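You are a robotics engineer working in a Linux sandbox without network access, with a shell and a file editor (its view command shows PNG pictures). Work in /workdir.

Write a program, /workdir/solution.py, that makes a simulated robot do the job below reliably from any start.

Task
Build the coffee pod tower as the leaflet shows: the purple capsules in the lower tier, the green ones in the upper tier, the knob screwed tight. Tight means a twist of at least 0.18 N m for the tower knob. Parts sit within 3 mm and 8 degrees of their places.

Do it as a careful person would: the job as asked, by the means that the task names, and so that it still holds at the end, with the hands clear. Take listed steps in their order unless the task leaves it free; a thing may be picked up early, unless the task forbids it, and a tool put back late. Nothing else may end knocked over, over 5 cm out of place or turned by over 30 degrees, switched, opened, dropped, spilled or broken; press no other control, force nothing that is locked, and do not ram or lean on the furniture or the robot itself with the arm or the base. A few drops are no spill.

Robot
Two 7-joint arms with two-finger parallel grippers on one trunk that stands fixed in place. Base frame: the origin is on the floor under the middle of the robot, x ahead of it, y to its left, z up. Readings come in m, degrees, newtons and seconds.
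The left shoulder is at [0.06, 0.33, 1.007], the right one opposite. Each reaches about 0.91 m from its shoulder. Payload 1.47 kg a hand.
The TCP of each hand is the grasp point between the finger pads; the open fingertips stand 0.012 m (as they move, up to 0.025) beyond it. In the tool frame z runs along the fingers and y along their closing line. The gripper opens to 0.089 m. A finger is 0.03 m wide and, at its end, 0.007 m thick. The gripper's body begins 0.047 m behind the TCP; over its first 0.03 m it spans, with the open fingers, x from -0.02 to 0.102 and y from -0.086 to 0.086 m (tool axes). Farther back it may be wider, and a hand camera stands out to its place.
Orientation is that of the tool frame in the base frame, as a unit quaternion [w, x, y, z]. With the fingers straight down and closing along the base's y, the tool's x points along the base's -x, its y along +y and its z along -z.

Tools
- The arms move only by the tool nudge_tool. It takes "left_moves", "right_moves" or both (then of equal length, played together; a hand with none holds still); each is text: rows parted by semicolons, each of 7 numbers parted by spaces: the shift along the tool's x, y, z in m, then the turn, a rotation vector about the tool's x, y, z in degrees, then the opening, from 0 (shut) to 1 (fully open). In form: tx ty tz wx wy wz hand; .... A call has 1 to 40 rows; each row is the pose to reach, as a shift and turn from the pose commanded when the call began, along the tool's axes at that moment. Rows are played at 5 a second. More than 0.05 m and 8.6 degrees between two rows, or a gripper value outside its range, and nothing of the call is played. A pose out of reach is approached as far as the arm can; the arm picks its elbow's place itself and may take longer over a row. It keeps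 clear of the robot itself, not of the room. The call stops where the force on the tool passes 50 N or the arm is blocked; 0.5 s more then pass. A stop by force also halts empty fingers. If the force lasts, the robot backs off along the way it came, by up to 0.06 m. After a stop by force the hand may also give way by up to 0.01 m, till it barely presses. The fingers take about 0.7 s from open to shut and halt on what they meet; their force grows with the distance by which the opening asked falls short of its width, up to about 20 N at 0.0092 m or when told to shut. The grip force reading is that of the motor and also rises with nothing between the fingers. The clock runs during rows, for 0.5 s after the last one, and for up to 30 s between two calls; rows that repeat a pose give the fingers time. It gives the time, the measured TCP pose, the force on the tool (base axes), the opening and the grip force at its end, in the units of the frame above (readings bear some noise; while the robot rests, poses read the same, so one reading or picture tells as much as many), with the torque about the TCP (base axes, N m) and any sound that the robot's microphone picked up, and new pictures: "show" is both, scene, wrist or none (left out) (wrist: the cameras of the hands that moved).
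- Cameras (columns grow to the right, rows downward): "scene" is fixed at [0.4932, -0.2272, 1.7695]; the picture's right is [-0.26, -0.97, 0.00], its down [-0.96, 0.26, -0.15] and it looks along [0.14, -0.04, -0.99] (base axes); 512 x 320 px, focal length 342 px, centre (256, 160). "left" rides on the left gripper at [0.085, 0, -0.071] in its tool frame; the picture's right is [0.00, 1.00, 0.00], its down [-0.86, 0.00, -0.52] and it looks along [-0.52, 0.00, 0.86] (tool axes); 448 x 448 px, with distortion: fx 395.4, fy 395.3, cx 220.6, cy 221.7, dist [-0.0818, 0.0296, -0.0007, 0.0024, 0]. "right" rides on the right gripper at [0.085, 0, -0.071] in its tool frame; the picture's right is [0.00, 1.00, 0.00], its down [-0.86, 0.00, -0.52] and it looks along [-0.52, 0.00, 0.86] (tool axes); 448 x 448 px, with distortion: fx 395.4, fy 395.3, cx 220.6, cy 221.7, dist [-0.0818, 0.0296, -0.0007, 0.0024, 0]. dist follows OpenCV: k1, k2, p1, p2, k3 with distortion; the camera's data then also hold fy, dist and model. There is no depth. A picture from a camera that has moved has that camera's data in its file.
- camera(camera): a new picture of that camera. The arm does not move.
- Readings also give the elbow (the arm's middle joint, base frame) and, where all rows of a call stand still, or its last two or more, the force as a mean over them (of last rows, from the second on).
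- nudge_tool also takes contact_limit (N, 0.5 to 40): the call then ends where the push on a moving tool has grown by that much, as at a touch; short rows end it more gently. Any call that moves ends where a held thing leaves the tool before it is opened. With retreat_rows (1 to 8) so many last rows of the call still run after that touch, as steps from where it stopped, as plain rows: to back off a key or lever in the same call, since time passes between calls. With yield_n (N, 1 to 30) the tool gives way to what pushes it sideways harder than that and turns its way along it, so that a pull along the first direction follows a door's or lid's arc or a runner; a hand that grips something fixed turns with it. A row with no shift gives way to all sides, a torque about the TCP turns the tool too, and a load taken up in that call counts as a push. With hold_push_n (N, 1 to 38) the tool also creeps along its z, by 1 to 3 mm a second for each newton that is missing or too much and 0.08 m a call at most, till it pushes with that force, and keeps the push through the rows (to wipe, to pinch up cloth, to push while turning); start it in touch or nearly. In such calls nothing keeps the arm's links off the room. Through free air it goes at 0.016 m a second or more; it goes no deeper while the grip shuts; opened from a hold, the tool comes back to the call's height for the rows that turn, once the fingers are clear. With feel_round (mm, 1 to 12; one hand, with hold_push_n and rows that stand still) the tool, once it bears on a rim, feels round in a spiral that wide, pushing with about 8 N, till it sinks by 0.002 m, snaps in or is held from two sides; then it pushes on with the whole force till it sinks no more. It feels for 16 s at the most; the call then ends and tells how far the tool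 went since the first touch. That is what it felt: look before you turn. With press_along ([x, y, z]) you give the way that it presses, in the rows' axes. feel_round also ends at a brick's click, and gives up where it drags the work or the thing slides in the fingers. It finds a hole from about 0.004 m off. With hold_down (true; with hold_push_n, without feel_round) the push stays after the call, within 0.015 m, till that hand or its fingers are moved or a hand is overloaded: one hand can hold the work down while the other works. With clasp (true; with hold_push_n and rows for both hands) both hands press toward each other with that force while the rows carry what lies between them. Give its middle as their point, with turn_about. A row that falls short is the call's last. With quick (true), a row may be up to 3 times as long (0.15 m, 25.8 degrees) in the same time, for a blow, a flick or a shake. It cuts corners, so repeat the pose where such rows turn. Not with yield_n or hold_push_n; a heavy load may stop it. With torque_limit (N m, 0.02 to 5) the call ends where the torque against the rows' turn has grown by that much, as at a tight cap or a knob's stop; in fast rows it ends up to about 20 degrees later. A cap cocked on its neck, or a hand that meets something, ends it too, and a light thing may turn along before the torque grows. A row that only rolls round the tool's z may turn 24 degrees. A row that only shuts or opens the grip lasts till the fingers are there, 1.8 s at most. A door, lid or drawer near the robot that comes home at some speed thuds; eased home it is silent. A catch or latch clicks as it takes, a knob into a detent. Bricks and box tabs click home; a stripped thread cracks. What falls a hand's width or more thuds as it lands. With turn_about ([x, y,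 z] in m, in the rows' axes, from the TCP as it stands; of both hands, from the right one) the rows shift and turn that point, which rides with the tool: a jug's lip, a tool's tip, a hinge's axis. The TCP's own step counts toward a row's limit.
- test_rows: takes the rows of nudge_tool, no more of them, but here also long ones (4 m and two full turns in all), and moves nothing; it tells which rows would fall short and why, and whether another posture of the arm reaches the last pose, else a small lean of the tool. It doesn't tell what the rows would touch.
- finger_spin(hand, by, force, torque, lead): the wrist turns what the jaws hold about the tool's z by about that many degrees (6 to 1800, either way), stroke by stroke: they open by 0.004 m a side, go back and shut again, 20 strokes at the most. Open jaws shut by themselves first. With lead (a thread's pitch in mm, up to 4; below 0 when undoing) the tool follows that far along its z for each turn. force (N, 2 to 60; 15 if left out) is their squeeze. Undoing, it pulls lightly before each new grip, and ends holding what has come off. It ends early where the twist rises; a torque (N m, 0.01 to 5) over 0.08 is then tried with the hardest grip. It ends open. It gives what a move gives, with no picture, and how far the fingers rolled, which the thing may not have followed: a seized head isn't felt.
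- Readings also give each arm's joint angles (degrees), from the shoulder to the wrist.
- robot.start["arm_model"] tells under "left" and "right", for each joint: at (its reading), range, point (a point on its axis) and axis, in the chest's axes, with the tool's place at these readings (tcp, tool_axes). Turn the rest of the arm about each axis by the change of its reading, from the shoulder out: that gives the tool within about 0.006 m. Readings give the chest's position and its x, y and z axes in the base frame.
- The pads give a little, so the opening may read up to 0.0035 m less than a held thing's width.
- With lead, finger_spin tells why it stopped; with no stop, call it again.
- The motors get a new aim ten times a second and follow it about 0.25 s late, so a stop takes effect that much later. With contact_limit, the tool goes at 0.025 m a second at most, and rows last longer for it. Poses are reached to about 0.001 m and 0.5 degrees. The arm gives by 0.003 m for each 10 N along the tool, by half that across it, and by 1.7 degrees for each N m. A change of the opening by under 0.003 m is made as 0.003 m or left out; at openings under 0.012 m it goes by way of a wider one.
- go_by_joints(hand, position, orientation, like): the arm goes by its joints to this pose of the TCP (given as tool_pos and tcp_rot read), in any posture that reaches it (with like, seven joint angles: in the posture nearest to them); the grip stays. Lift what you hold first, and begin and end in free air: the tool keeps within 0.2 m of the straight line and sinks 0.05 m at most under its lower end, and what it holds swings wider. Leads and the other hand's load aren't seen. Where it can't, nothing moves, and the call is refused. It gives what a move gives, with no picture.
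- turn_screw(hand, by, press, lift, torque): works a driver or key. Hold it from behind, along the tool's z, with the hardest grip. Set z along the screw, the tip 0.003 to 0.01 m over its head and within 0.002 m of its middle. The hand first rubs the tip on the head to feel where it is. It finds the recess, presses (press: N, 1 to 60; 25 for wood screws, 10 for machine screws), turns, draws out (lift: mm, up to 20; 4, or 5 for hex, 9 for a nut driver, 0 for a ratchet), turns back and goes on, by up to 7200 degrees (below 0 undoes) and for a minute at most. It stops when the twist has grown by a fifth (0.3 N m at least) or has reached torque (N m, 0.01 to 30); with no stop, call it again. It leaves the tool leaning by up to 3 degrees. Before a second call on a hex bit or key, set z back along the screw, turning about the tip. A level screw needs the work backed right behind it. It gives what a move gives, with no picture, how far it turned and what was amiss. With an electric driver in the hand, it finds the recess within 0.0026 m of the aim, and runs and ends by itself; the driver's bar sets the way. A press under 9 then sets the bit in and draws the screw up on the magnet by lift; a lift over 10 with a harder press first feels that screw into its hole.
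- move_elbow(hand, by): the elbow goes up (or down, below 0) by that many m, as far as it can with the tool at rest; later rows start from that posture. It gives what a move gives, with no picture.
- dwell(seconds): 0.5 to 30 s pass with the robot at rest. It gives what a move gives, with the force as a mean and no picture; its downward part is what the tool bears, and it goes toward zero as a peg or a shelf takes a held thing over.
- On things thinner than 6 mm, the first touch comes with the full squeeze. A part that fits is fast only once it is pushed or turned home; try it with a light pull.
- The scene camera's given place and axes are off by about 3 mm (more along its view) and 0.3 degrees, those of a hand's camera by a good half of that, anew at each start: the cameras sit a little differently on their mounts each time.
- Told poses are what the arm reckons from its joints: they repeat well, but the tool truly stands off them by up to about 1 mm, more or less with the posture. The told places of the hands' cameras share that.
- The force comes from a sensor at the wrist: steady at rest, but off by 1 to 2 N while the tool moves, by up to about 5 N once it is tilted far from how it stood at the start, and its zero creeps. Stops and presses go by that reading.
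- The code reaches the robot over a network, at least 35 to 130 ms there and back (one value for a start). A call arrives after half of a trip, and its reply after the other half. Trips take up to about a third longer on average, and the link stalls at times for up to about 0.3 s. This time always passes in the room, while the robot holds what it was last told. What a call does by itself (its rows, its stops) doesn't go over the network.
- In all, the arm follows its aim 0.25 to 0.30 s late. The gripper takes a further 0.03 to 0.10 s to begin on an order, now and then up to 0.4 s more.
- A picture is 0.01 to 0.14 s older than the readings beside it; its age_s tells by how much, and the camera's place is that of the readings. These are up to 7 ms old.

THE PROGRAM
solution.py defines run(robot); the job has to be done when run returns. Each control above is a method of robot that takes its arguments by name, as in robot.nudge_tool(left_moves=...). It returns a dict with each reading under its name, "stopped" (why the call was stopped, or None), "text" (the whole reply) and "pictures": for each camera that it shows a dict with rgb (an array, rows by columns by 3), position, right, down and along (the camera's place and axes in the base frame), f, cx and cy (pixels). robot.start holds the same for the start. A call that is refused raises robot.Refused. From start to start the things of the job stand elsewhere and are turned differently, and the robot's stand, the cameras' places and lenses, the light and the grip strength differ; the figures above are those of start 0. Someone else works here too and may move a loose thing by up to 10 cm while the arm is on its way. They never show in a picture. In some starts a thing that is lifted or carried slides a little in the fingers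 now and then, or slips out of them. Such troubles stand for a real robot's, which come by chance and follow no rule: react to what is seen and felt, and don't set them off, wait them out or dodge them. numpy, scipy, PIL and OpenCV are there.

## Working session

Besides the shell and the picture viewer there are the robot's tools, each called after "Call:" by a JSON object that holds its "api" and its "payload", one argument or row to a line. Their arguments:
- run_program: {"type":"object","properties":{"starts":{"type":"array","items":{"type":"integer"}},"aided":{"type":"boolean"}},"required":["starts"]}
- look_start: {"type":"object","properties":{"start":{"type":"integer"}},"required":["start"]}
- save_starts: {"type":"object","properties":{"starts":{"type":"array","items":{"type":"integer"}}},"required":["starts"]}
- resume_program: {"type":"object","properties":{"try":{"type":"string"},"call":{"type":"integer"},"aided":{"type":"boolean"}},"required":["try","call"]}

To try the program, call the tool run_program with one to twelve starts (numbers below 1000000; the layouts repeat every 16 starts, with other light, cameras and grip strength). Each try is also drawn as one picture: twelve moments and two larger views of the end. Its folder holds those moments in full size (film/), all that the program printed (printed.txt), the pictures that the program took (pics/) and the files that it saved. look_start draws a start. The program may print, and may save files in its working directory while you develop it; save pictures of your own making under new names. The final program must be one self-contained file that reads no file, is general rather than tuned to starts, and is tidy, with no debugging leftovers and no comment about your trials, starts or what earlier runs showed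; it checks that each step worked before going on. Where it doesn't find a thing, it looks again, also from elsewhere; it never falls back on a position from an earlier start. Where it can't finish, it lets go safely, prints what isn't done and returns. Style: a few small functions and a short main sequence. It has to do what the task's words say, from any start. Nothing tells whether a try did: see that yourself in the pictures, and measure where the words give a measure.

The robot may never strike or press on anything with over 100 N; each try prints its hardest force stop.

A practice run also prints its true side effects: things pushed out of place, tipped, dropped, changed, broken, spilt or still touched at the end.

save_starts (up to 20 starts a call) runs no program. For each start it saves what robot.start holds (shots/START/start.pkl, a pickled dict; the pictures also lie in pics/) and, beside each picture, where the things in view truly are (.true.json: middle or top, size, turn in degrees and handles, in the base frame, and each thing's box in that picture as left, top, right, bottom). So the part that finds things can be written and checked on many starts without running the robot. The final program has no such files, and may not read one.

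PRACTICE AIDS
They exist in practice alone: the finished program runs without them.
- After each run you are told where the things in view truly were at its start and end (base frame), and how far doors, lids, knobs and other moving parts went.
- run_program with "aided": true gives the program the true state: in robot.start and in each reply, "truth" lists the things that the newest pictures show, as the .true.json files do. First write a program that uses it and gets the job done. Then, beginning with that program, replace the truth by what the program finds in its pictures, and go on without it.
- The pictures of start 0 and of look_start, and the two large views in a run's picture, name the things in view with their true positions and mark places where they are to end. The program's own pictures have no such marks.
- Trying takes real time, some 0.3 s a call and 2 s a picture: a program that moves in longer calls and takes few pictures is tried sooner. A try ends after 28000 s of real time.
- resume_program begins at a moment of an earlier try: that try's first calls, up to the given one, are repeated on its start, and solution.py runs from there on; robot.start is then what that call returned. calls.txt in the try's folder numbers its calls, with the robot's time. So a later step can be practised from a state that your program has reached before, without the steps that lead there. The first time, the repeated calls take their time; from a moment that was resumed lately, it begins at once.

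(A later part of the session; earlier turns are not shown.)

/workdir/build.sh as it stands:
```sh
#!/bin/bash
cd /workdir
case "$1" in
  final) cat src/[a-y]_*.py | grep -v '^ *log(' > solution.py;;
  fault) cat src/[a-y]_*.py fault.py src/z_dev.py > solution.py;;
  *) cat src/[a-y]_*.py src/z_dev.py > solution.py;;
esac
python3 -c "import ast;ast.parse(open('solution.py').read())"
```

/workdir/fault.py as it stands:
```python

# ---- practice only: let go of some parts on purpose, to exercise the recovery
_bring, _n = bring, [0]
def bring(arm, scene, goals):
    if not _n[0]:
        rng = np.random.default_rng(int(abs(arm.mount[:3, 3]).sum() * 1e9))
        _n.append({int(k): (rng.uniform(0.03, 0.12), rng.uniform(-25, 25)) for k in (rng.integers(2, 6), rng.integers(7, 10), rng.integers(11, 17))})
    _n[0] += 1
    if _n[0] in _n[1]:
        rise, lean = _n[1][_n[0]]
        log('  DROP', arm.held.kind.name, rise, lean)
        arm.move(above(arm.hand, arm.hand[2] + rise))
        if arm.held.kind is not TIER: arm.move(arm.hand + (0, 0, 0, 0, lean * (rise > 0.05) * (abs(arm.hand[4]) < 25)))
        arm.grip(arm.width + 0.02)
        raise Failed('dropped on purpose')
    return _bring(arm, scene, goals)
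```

Call:
{"api": "run_program", "payload": {
  "starts": [18,20,23,22,25,26],
  "aided": true
}}

```text
start 18: the program ran to its end; ended at 983 s after 563 calls; force stops 0; side effects: tower dark2 on the floor; picture: runs/028_start18/film.png
truly, at the start (base frame, m): pod tower base middle [0.553, -0.211, 0.799], turned 92.0 degrees; pod tier middle [0.535, -0.052, 0.755], turned 76.0 degrees; purple coffee capsule middle [0.392, -0.01, 0.762], turned -68.0 degrees; purple coffee capsule middle [0.426, -0.312, 0.762], turned -33.0 degrees; purple coffee capsule middle [0.329, 0.084, 0.762], turned -149.0 degrees; purple coffee capsule middle [0.369, -0.42, 0.762], turned -105.0 degrees; pod tier middle [0.617, -0.4, 0.755], turned -156.0 degrees; green coffee capsule middle [0.439, -0.222, 0.762], turned 47.0 degrees; green coffee capsule middle [0.391, -0.093, 0.762], turned -110.0 degrees; green coffee capsule middle [0.663, -0.206, 0.762], turned -46.0 degrees; green coffee capsule middle [0.331, -0.201, 0.762], turned -59.0 degrees; spacer sleeve middle [0.647, -0.12, 0.756], turned -96.0 degrees; tower knob middle [0.47, -0.445, 0.755], turned 6.0 degrees; label middle [0.51, 0.115, 0.815], turned -90.0 degrees; label feeder middle [0.546, 0.115, 0.777], turned -90.0 degrees; mailer right inner wall middle [0.453, 0.232, 0.741], turned to 0.0 degrees (shut 90.0, open 0.0)
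truly, at the end (base frame, m): pod tower base middle [0.553, -0.211, 0.799], turned 92.0 degrees; pod tier middle [0.553, -0.211, 0.769], turned 92.0 degrees; purple coffee capsule middle [0.518, -0.249, 0.779], turned -70.0 degrees; purple coffee capsule middle [0.514, -0.175, 0.779], turned 4.0 degrees; purple coffee capsule middle [0.592, -0.247, 0.779], turned -146.0 degrees; pod tier middle [0.617, -0.4, 0.755], turned -156.0 degrees; green coffee capsule middle [0.439, -0.222, 0.762], turned 47.0 degrees; green coffee capsule middle [0.391, -0.093, 0.762], turned -110.0 degrees; green coffee capsule middle [0.663, -0.206, 0.762], turned -46.0 degrees; green coffee capsule middle [0.331, -0.201, 0.762], turned -59.0 degrees; spacer sleeve middle [0.647, -0.12, 0.756], turned -96.0 degrees; tower knob middle [0.47, -0.445, 0.755], turned 6.0 degrees; mailer front wall middle [0.352, 0.445, 0.741], turned to 0.0 degrees (shut 90.0, open 0.0); mailer middle [0.453, 0.445, 0.741], turned -90.0 degrees; mailer right front ear middle [0.353, 0.315, 0.741], turned to -0.0 degrees (shut 90.0, open 0.0); mailer right outer wall middle [0.453, 0.307, 0.741], turned to 0.0 degrees (shut 90.0, open 0.0)
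truly, parts that move: mailer right inner wall turns from 90 (shut) to 0 (open) degrees: 0 at the start, 0 to 0 on the way, 0 at the end; mailer right outer wall turns from 90 (shut) to 0 (open) degrees: 0 at the start, 0 to 0 on the way, 0 at the end; mailer back wall turns from 90 (shut) to 0 (open) degrees: -0 at the start, -0 to -0 on the way, -0 at the end; mailer right front ear turns from 90 (shut) to 0 (open) degrees: -0 at the start, -0 to -0 on the way, -0 at the end; mailer front wall turns from 90 (shut) to 0 (open) degrees: 0 at the start, 0 to 0 on the way, 0 at the end
Held up: dropped on purpose.
Held up: dropped on purpose.
Held up: no purple capsule is to be seen.
Held up: no purple capsule is to be seen.
Held up: no purple capsule is to be seen.
Held up: no purple capsule is to be seen.
Held up: no purple capsule is to be seen.
Held up: no purple capsule is to be seen.
Held up: no purple capsule is to be seen.
Held up: no purple capsule is to be seen.
Not done: placing part 5 (purple capsule), placing part 6 (spacer), placing part 7 (tier), placing part 8 (green capsule), placing part 9 (green capsule), placing part 10 (green capsule), placing part 11 (green capsule), placing part 12 (knob), tightening the knob.

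start 20: the program ran to its end; ended at 1005 s after 565 calls; force stops 0; side effects: none; picture: runs/028_start20/film.png
truly, at the start (base frame, m): pod tower base middle [0.693, -0.181, 0.799], turned 11.0 degrees; pod tier middle [0.609, 0.006, 0.755], turned 6.0 degrees; purple coffee capsule middle [0.481, 0.105, 0.762], turned -90.0 degrees; purple coffee capsule middle [0.482, -0.296, 0.762], turned 75.0 degrees; purple coffee capsule middle [0.454, -0.191, 0.762], turned 56.0 degrees; purple coffee capsule middle [0.514, -0.409, 0.762], turned 14.0 degrees; pod tier middle [0.662, -0.364, 0.755], turned -114.0 degrees; green coffee capsule middle [0.345, -0.239, 0.762], turned -102.0 degrees; green coffee capsule middle [0.372, 0.063, 0.762], turned 120.0 degrees; green coffee capsule middle [0.358, -0.128, 0.762], turned -122.0 degrees; green coffee capsule middle [0.37, -0.385, 0.762], turned 70.0 degrees; spacer sleeve middle [0.453, -0.388, 0.756], turned -90.0 degrees; tower knob middle [0.423, -0.042, 0.755], turned -39.0 degrees; label middle [0.56, 0.165, 0.815], turned -90.0 degrees; label feeder middle [0.596, 0.165, 0.777], turned -90.0 degrees; mailer right inner wall middle [0.503, 0.282, 0.741], turned to 0.0 degrees (shut 90.0, open 0.0)
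truly, at the end (base frame, m): pod tower base middle [0.693, -0.18, 0.798], turned 9.0 degrees; pod tier middle [0.693, -0.18, 0.831], turned 11.0 degrees; purple coffee capsule middle [0.736, -0.209, 0.779], turned -131.0 degrees; purple coffee capsule middle [0.722, -0.136, 0.779], turned 59.0 degrees; purple coffee capsule middle [0.65, -0.151, 0.779], turned 53.0 degrees; pod tier middle [0.693, -0.18, 0.769], turned -79.0 degrees; green coffee capsule middle [0.665, -0.222, 0.841], turned 178.0 degrees; green coffee capsule middle [0.738, -0.209, 0.841], turned 113.0 degrees; green coffee capsule middle [0.65, -0.15, 0.841], turned -133.0 degrees; green coffee capsule middle [0.722, -0.135, 0.841], turned 41.0 degrees; spacer sleeve middle [0.693, -0.18, 0.8], turned -80.0 degrees; tower knob middle [0.693, -0.18, 0.867], turned 54.0 degrees; mailer right inner wall middle [0.503, 0.282, 0.741], turned to 0.0 degrees (shut 90.0, open 0.0); label middle [0.56, 0.165, 0.815], turned -90.0 degrees; label feeder middle [0.596, 0.165, 0.777], turned -90.0 degrees
truly, parts that move: mailer right inner wall turns from 90 (shut) to 0 (open) degrees: 0 at the start, 0 to 0 on the way, 0 at the end; mailer right front ear turns from 90 (shut) to 0 (open) degrees: -0 at the start, -0 to -0 on the way, -0 at the end; mailer right outer wall turns from 90 (shut) to 0 (open) degrees: 0 at the start, 0 to 0 on the way, 0 at the end; mailer right wall top turns from 90 (shut) to 0 (open) degrees: 0 at the start, 0 to 0 on the way, 0 at the end; mailer front wall turns from 90 (shut) to 0 (open) degrees: 0 at the start, 0 to 0 on the way, 0 at the end
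Held up: dropped on purpose.
Held up: dropped on purpose.
Held up: dropped on purpose.
The tower is built and its knob is tight.

start 23: the program ran to its end; ended at 1076 s after 563 calls; force stops 0; side effects: none; picture: runs/028_start23/film.png
truly, at the start (base frame, m): pod tower base middle [0.628, -0.295, 0.799], turned 86.0 degrees; pod tier middle [0.616, -0.09, 0.755], turned -85.0 degrees; purple coffee capsule middle [0.392, -0.164, 0.762], turned 114.0 degrees; purple coffee capsule middle [0.368, -0.258, 0.762], turned 7.0 degrees; purple coffee capsule middle [0.345, -0.498, 0.762], turned -90.0 degrees; purple coffee capsule middle [0.385, -0.41, 0.762], turned -121.0 degrees; pod tier middle [0.634, -0.437, 0.755], turned -86.0 degrees; green coffee capsule middle [0.463, -0.288, 0.762], turned -175.0 degrees; green coffee capsule middle [0.49, -0.133, 0.762], turned 15.0 degrees; green coffee capsule middle [0.485, -0.534, 0.762], turned 52.0 degrees; green coffee capsule middle [0.376, -0.007, 0.762], turned 90.0 degrees; spacer sleeve middle [0.529, -0.299, 0.756], turned -96.0 degrees; tower knob middle [0.631, -0.539, 0.755], turned -23.0 degrees; label middle [0.51, 0.065, 0.815], turned -90.0 degrees; label feeder middle [0.546, 0.065, 0.777], turned -90.0 degrees; mailer right inner wall middle [0.453, 0.182, 0.741], turned to 0.0 degrees (shut 90.0, open 0.0)
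truly, at the end (base frame, m): pod tower base middle [0.628, -0.295, 0.799], turned 86.0 degrees; pod tier middle [0.616, -0.09, 0.755], turned -85.0 degrees; purple coffee capsule middle [0.668, -0.261, 0.779], turned 111.0 degrees; purple coffee capsule middle [0.593, -0.257, 0.779], turned 81.0 degrees; purple coffee capsule middle [0.413, -0.492, 0.762], turned -156.0 degrees; pod tier middle [0.629, -0.295, 0.769], turned -93.0 degrees; green coffee capsule middle [0.463, -0.288, 0.762], turned -175.0 degrees; green coffee capsule middle [0.49, -0.133, 0.762], turned 15.0 degrees; green coffee capsule middle [0.485, -0.534, 0.762], turned 52.0 degrees; green coffee capsule middle [0.376, -0.007, 0.762], turned 90.0 degrees; spacer sleeve middle [0.529, -0.299, 0.756], turned -96.0 degrees; tower knob middle [0.631, -0.539, 0.755], turned -23.0 degrees; mailer middle [0.453, 0.395, 0.741], turned -90.0 degrees; mailer back wall middle [0.554, 0.395, 0.741], turned to -0.0 degrees (shut 90.0, open 0.0); mailer right front ear middle [0.353, 0.265, 0.741], turned to -0.0 degrees (shut 90.0, open 0.0); mailer right outer wall middle [0.453, 0.257, 0.741], turned to 0.0 degrees (shut 90.0, open 0.0)
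truly, parts that move: mailer right inner wall turns from 90 (shut) to 0 (open) degrees: 0 at the start, 0 to 0 on the way, 0 at the end; mailer right outer wall turns from 90 (shut) to 0 (open) degrees: 0 at the start, 0 to 0 on the way, 0 at the end; mailer right front ear turns from 90 (shut) to 0 (open) degrees: -0 at the start, -0 to -0 on the way, -0 at the end; mailer front wall turns from 90 (shut) to 0 (open) degrees: 0 at the start, 0 to 0 on the way, 0 at the end; mailer back wall turns from 90 (shut) to 0 (open) degrees: -0 at the start, -0 to -0 on the way, -0 at the end
Held up: the purple capsule is no longer where it was.
Held up: dropped on purpose.
Held up: neither hand can take the purple capsule.
Held up: neither hand can take the purple capsule.
Held up: neither hand can take the purple capsule.
Held up: neither hand can take the purple capsule.
Held up: neither hand can take the purple capsule.
Held up: neither hand can take the purple capsule.
Held up: neither hand can take the purple capsule.
Held up: neither hand can take the purple capsule.
Not done: placing part 5 (purple capsule), placing part 6 (spacer), placing part 7 (tier), placing part 8 (green capsule), placing part 9 (green capsule), placing part 10 (green capsule), placing part 11 (green capsule), placing part 12 (knob), tightening the knob.

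start 22: the program ran to its end; ended at 1078 s after 565 calls; force stops 0; side effects: none; picture: runs/028_start22/film.png
truly, at the start (base frame, m): pod tower base middle [0.721, -0.188, 0.799], turned -92.0 degrees; pod tier middle [0.792, -0.03, 0.755], turned -94.0 degrees; purple coffee capsule middle [0.561, -0.067, 0.762], turned 180.0 degrees; purple coffee capsule middle [0.493, -0.255, 0.762], turned -164.0 degrees; purple coffee capsule middle [0.569, 0.071, 0.762], turned 6.0 degrees; purple coffee capsule middle [0.506, -0.343, 0.762], turned -116.0 degrees; pod tier middle [0.777, -0.341, 0.755], turned -73.0 degrees; green coffee capsule middle [0.594, -0.412, 0.762], turned 76.0 degrees; green coffee capsule middle [0.826, -0.145, 0.762], turned 169.0 degrees; green coffee capsule middle [0.59, -0.282, 0.762], turned -65.0 degrees; green coffee capsule middle [0.634, -0.055, 0.762], turned 89.0 degrees; spacer sleeve middle [0.792, 0.117, 0.756], turned -44.0 degrees; tower knob middle [0.481, -0.097, 0.755], turned 63.0 degrees; label middle [0.661, 0.165, 0.815], turned -90.0 degrees
truly, at the end (base frame, m): pod tower base middle [0.721, -0.188, 0.799], turned -92.0 degrees; pod tier middle [0.792, -0.03, 0.755], turned -94.0 degrees; purple coffee capsule middle [0.685, -0.151, 0.779], turned 172.0 degrees; purple coffee capsule middle [0.759, -0.152, 0.779], turned 170.0 degrees; purple coffee capsule middle [0.756, -0.226, 0.779], turned -29.0 degrees; purple coffee capsule middle [0.682, -0.225, 0.779], turned -111.0 degrees; pod tier middle [0.72, -0.188, 0.769], turned -2.0 degrees; green coffee capsule middle [0.594, -0.412, 0.762], turned 76.0 degrees; green coffee capsule middle [0.826, -0.145, 0.762], turned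 169.0 degrees; green coffee capsule middle [0.592, -0.282, 0.762], turned -65.0 degrees; green coffee capsule middle [0.634, -0.055, 0.762], turned 89.0 degrees; spacer sleeve middle [0.824, 0.063, 0.751], turned 33.0 degrees; tower knob middle [0.481, -0.097, 0.755], turned 63.0 degrees; mailer right inner wall middle [0.603, 0.282, 0.741], turned to 0.0 degrees (shut 90.0, open 0.0)
truly, parts that move: mailer right outer wall turns from 90 (shut) to 0 (open) degrees: 0 at the start, 0 to 0 on the way, 0 at the end; mailer right wall top turns from 90 (shut) to 0 (open) degrees: 0 at the start, 0 to 0 on the way, 0 at the end; mailer right inner wall turns from 90 (shut) to 0 (open) degrees: 0 at the start, 0 to 0 on the way, 0 at the end; mailer right front ear turns from 90 (shut) to 0 (open) degrees: -0 at the start, -0 to -0 on the way, -0 at the end; mailer front wall turns from 90 (shut) to 0 (open) degrees: 0 at the start, 0 to 0 on the way, 0 at the end; mailer right lid wing turns from 90 (shut) to 0 (open) degrees: 0 at the start, 0 to 0 on the way, 0 at the end; mailer right back ear turns from 90 (shut) to 0 (open) degrees: 0 at the start, 0 to 0 on the way, 0 at the end
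Held up: dropped on purpose.
Held up: dropped on purpose.
Held up: neither hand can take the spacer.
Held up: neither hand can take the spacer.
Held up: neither hand can take the spacer.
Held up: neither hand can take the spacer.
Held up: neither hand can take the spacer.
Held up: neither hand can take the spacer.
Held up: neither hand can take the spacer.
Held up: neither hand can take the spacer.
Not done: placing part 6 (spacer), placing part 7 (tier), placing part 8 (green capsule), placing part 9 (green capsule), placing part 10 (green capsule), placing part 11 (green capsule), placing part 12 (knob), tightening the knob.

start 25: the program ran to its end; ended at 962 s after 544 calls; force stops 0; side effects: none; picture: runs/028_start25/film.png
truly, at the start (base frame, m): pod tower base middle [0.644, -0.183, 0.799], turned -90.0 degrees; pod tier middle [0.68, -0.017, 0.755], turned 44.0 degrees; purple coffee capsule middle [0.434, -0.038, 0.762], turned -73.0 degrees; purple coffee capsule middle [0.469, -0.34, 0.762], turned -136.0 degrees; purple coffee capsule middle [0.62, -0.306, 0.762], turned -96.0 degrees; purple coffee capsule middle [0.793, -0.182, 0.762], turned -1.0 degrees; pod tier middle [0.736, -0.367, 0.755], turned -102.0 degrees; green coffee capsule middle [0.428, -0.256, 0.762], turned -95.0 degrees; green coffee capsule middle [0.524, 0.069, 0.762], turned 28.0 degrees; green coffee capsule middle [0.589, -0.39, 0.762], turned 160.0 degrees; green coffee capsule middle [0.51, -0.189, 0.762], turned -13.0 degrees; spacer sleeve middle [0.411, 0.037, 0.756], turned 173.0 degrees; tower knob middle [0.506, -0.119, 0.755], turned -103.0 degrees; label middle [0.61, 0.165, 0.815], turned -90.0 degrees
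truly, at the end (base frame, m): green coffee capsule middle [0.428, -0.256, 0.762], turned -95.0 degrees; spacer sleeve middle [0.144, 0.163, 0.057], turned -158.0 degrees
truly, parts that move: mailer right outer wall turns from 90 (shut) to 0 (open) degrees: 0 at the start, 0 to 0 on the way, 0 at the end; mailer right wall top turns from 90 (shut) to 0 (open) degrees: 0 at the start, 0 to 0 on the way, 0 at the end; mailer right inner wall turns from 90 (shut) to 0 (open) degrees: 0 at the start, 0 to 0 on the way, 0 at the end; mailer right front ear turns from 90 (shut) to 0 (open) degrees: -0 at the start, -0 to -0 on the way, -0 at the end; mailer right lid wing turns from 90 (shut) to 0 (open) degrees: 0 at the start, 0 to 0 on the way, 0 at the end
Held up: dropped on purpose.
Held up: dropped on purpose.
Held up: no spacer is to be seen.
Held up: no spacer is to be seen.
Held up: no spacer is to be seen.
Held up: the spacer is no longer where it was.
Held up: no spacer is to be seen.
Held up: no spacer is to be seen.
Held up: the spacer is no longer where it was.
Held up: no spacer is to be seen.
Not done: placing part 6 (spacer), placing part 7 (tier), placing part 8 (green capsule), placing part 9 (green capsule), placing part 10 (green capsule), placing part 11 (green capsule), placing part 12 (knob), tightening the knob.

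start 26: the program ran to its end; ended at 1267 s after 706 calls; force stops 0; side effects: tower decaf1 on the floor; picture: runs/028_start26/film.png
truly, at the start (base frame, m): pod tower base middle [0.529, -0.21, 0.799], turned 9.0 degrees; pod tier middle [0.679, -0.039, 0.755], turned -168.0 degrees; purple coffee capsule middle [0.545, -0.03, 0.762], turned -27.0 degrees; purple coffee capsule middle [0.53, -0.345, 0.762], turned -43.0 degrees; purple coffee capsule middle [0.439, -0.019, 0.762], turned -169.0 degrees; purple coffee capsule middle [0.396, -0.464, 0.762], turned -130.0 degrees; pod tier middle [0.673, -0.428, 0.755], turned 46.0 degrees; green coffee capsule middle [0.385, -0.302, 0.762], turned -52.0 degrees; green coffee capsule middle [0.408, -0.15, 0.762], turned -86.0 degrees; green coffee capsule middle [0.477, -0.438, 0.762], turned -6.0 degrees; green coffee capsule middle [0.442, 0.062, 0.762], turned 131.0 degrees; spacer sleeve middle [0.375, 0.051, 0.756], turned -83.0 degrees; tower knob middle [0.458, -0.318, 0.755], turned -94.0 degrees; label middle [0.56, 0.115, 0.815], turned -90.0 degrees
truly, at the end (base frame, m): pod tower base middle [0.529, -0.21, 0.798], turned 9.0 degrees; pod tier middle [0.529, -0.21, 0.769], turned -171.0 degrees; purple coffee capsule middle [0.572, -0.24, 0.779], turned -119.0 degrees; purple coffee capsule middle [0.56, -0.168, 0.779], turned -42.0 degrees; purple coffee capsule middle [0.486, -0.18, 0.779], turned 57.0 degrees; pod tier middle [0.529, -0.21, 0.831], turned 9.0 degrees; green coffee capsule middle [0.56, -0.167, 0.841], turned -22.0 degrees; green coffee capsule middle [-0.007, -0.471, 0.022], turned -56.0 degrees; green coffee capsule middle [0.487, -0.178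, 0.841], turned -68.0 degrees; green coffee capsule middle [0.498, -0.251, 0.841], turned 149.0 degrees; spacer sleeve middle [0.528, -0.21, 0.8], turned -82.0 degrees; tower knob middle [0.458, -0.318, 0.755], turned -94.0 degrees; mailer right outer wall middle [0.503, 0.307, 0.741], turned to 0.0 degrees (shut 90.0, open 0.0); mailer right wall top middle [0.503, 0.269, 0.741], turned to 0.0 degrees (shut 90.0, open 0.0); mailer right inner wall middle [0.503, 0.232, 0.741], turned to 0.0 degrees (shut 90.0, open 0.0); mailer right back ear middle [0.603, 0.315, 0.741], turned to 0.0 degrees (shut 90.0, open 0.0)
truly, parts that move: mailer right outer wall turns from 90 (shut) to 0 (open) degrees: 0 at the start, 0 to 0 on the way, 0 at the end; mailer right wall top turns from 90 (shut) to 0 (open) degrees: 0 at the start, 0 to 0 on the way, 0 at the end; mailer right inner wall turns from 90 (shut) to 0 (open) degrees: 0 at the start, 0 to 0 on the way, 0 at the end; mailer front wall turns from 90 (shut) to 0 (open) degrees: 0 at the start, 0 to 0 on the way, 0 at the end; mailer right front ear turns from 90 (shut) to 0 (open) degrees: -0 at the start, -0 to -0 on the way, -0 at the end; mailer right back ear turns from 90 (shut) to 0 (open) degrees: 0 at the start, 0 to 0 on the way, 0 at the end
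Held up: dropped on purpose.
Held up: dropped on purpose.
Held up: dropped on purpose.
Held up: no green capsule is to be seen.
Held up: no green capsule is to be seen.
Held up: no green capsule is to be seen.
Held up: no green capsule is to be seen.
Held up: no green capsule is to be seen.
Held up: no green capsule is to be seen.
Held up: no green capsule is to be seen.
Not done: placing part 11 (green capsule), placing part 12 (knob), tightening the knob.
```

```bash
cd /workdir && ./build.sh final && python3 -m pyflakes solution.py 2>/dev/null; wc solution.py; grep -n "log(" solution.py; cp -r src src_028
```

```text
 1133  6646 53948 solution.py
272:        red, green, blue = np.log(self.rgb + 25).transpose(2, 0, 1)
```

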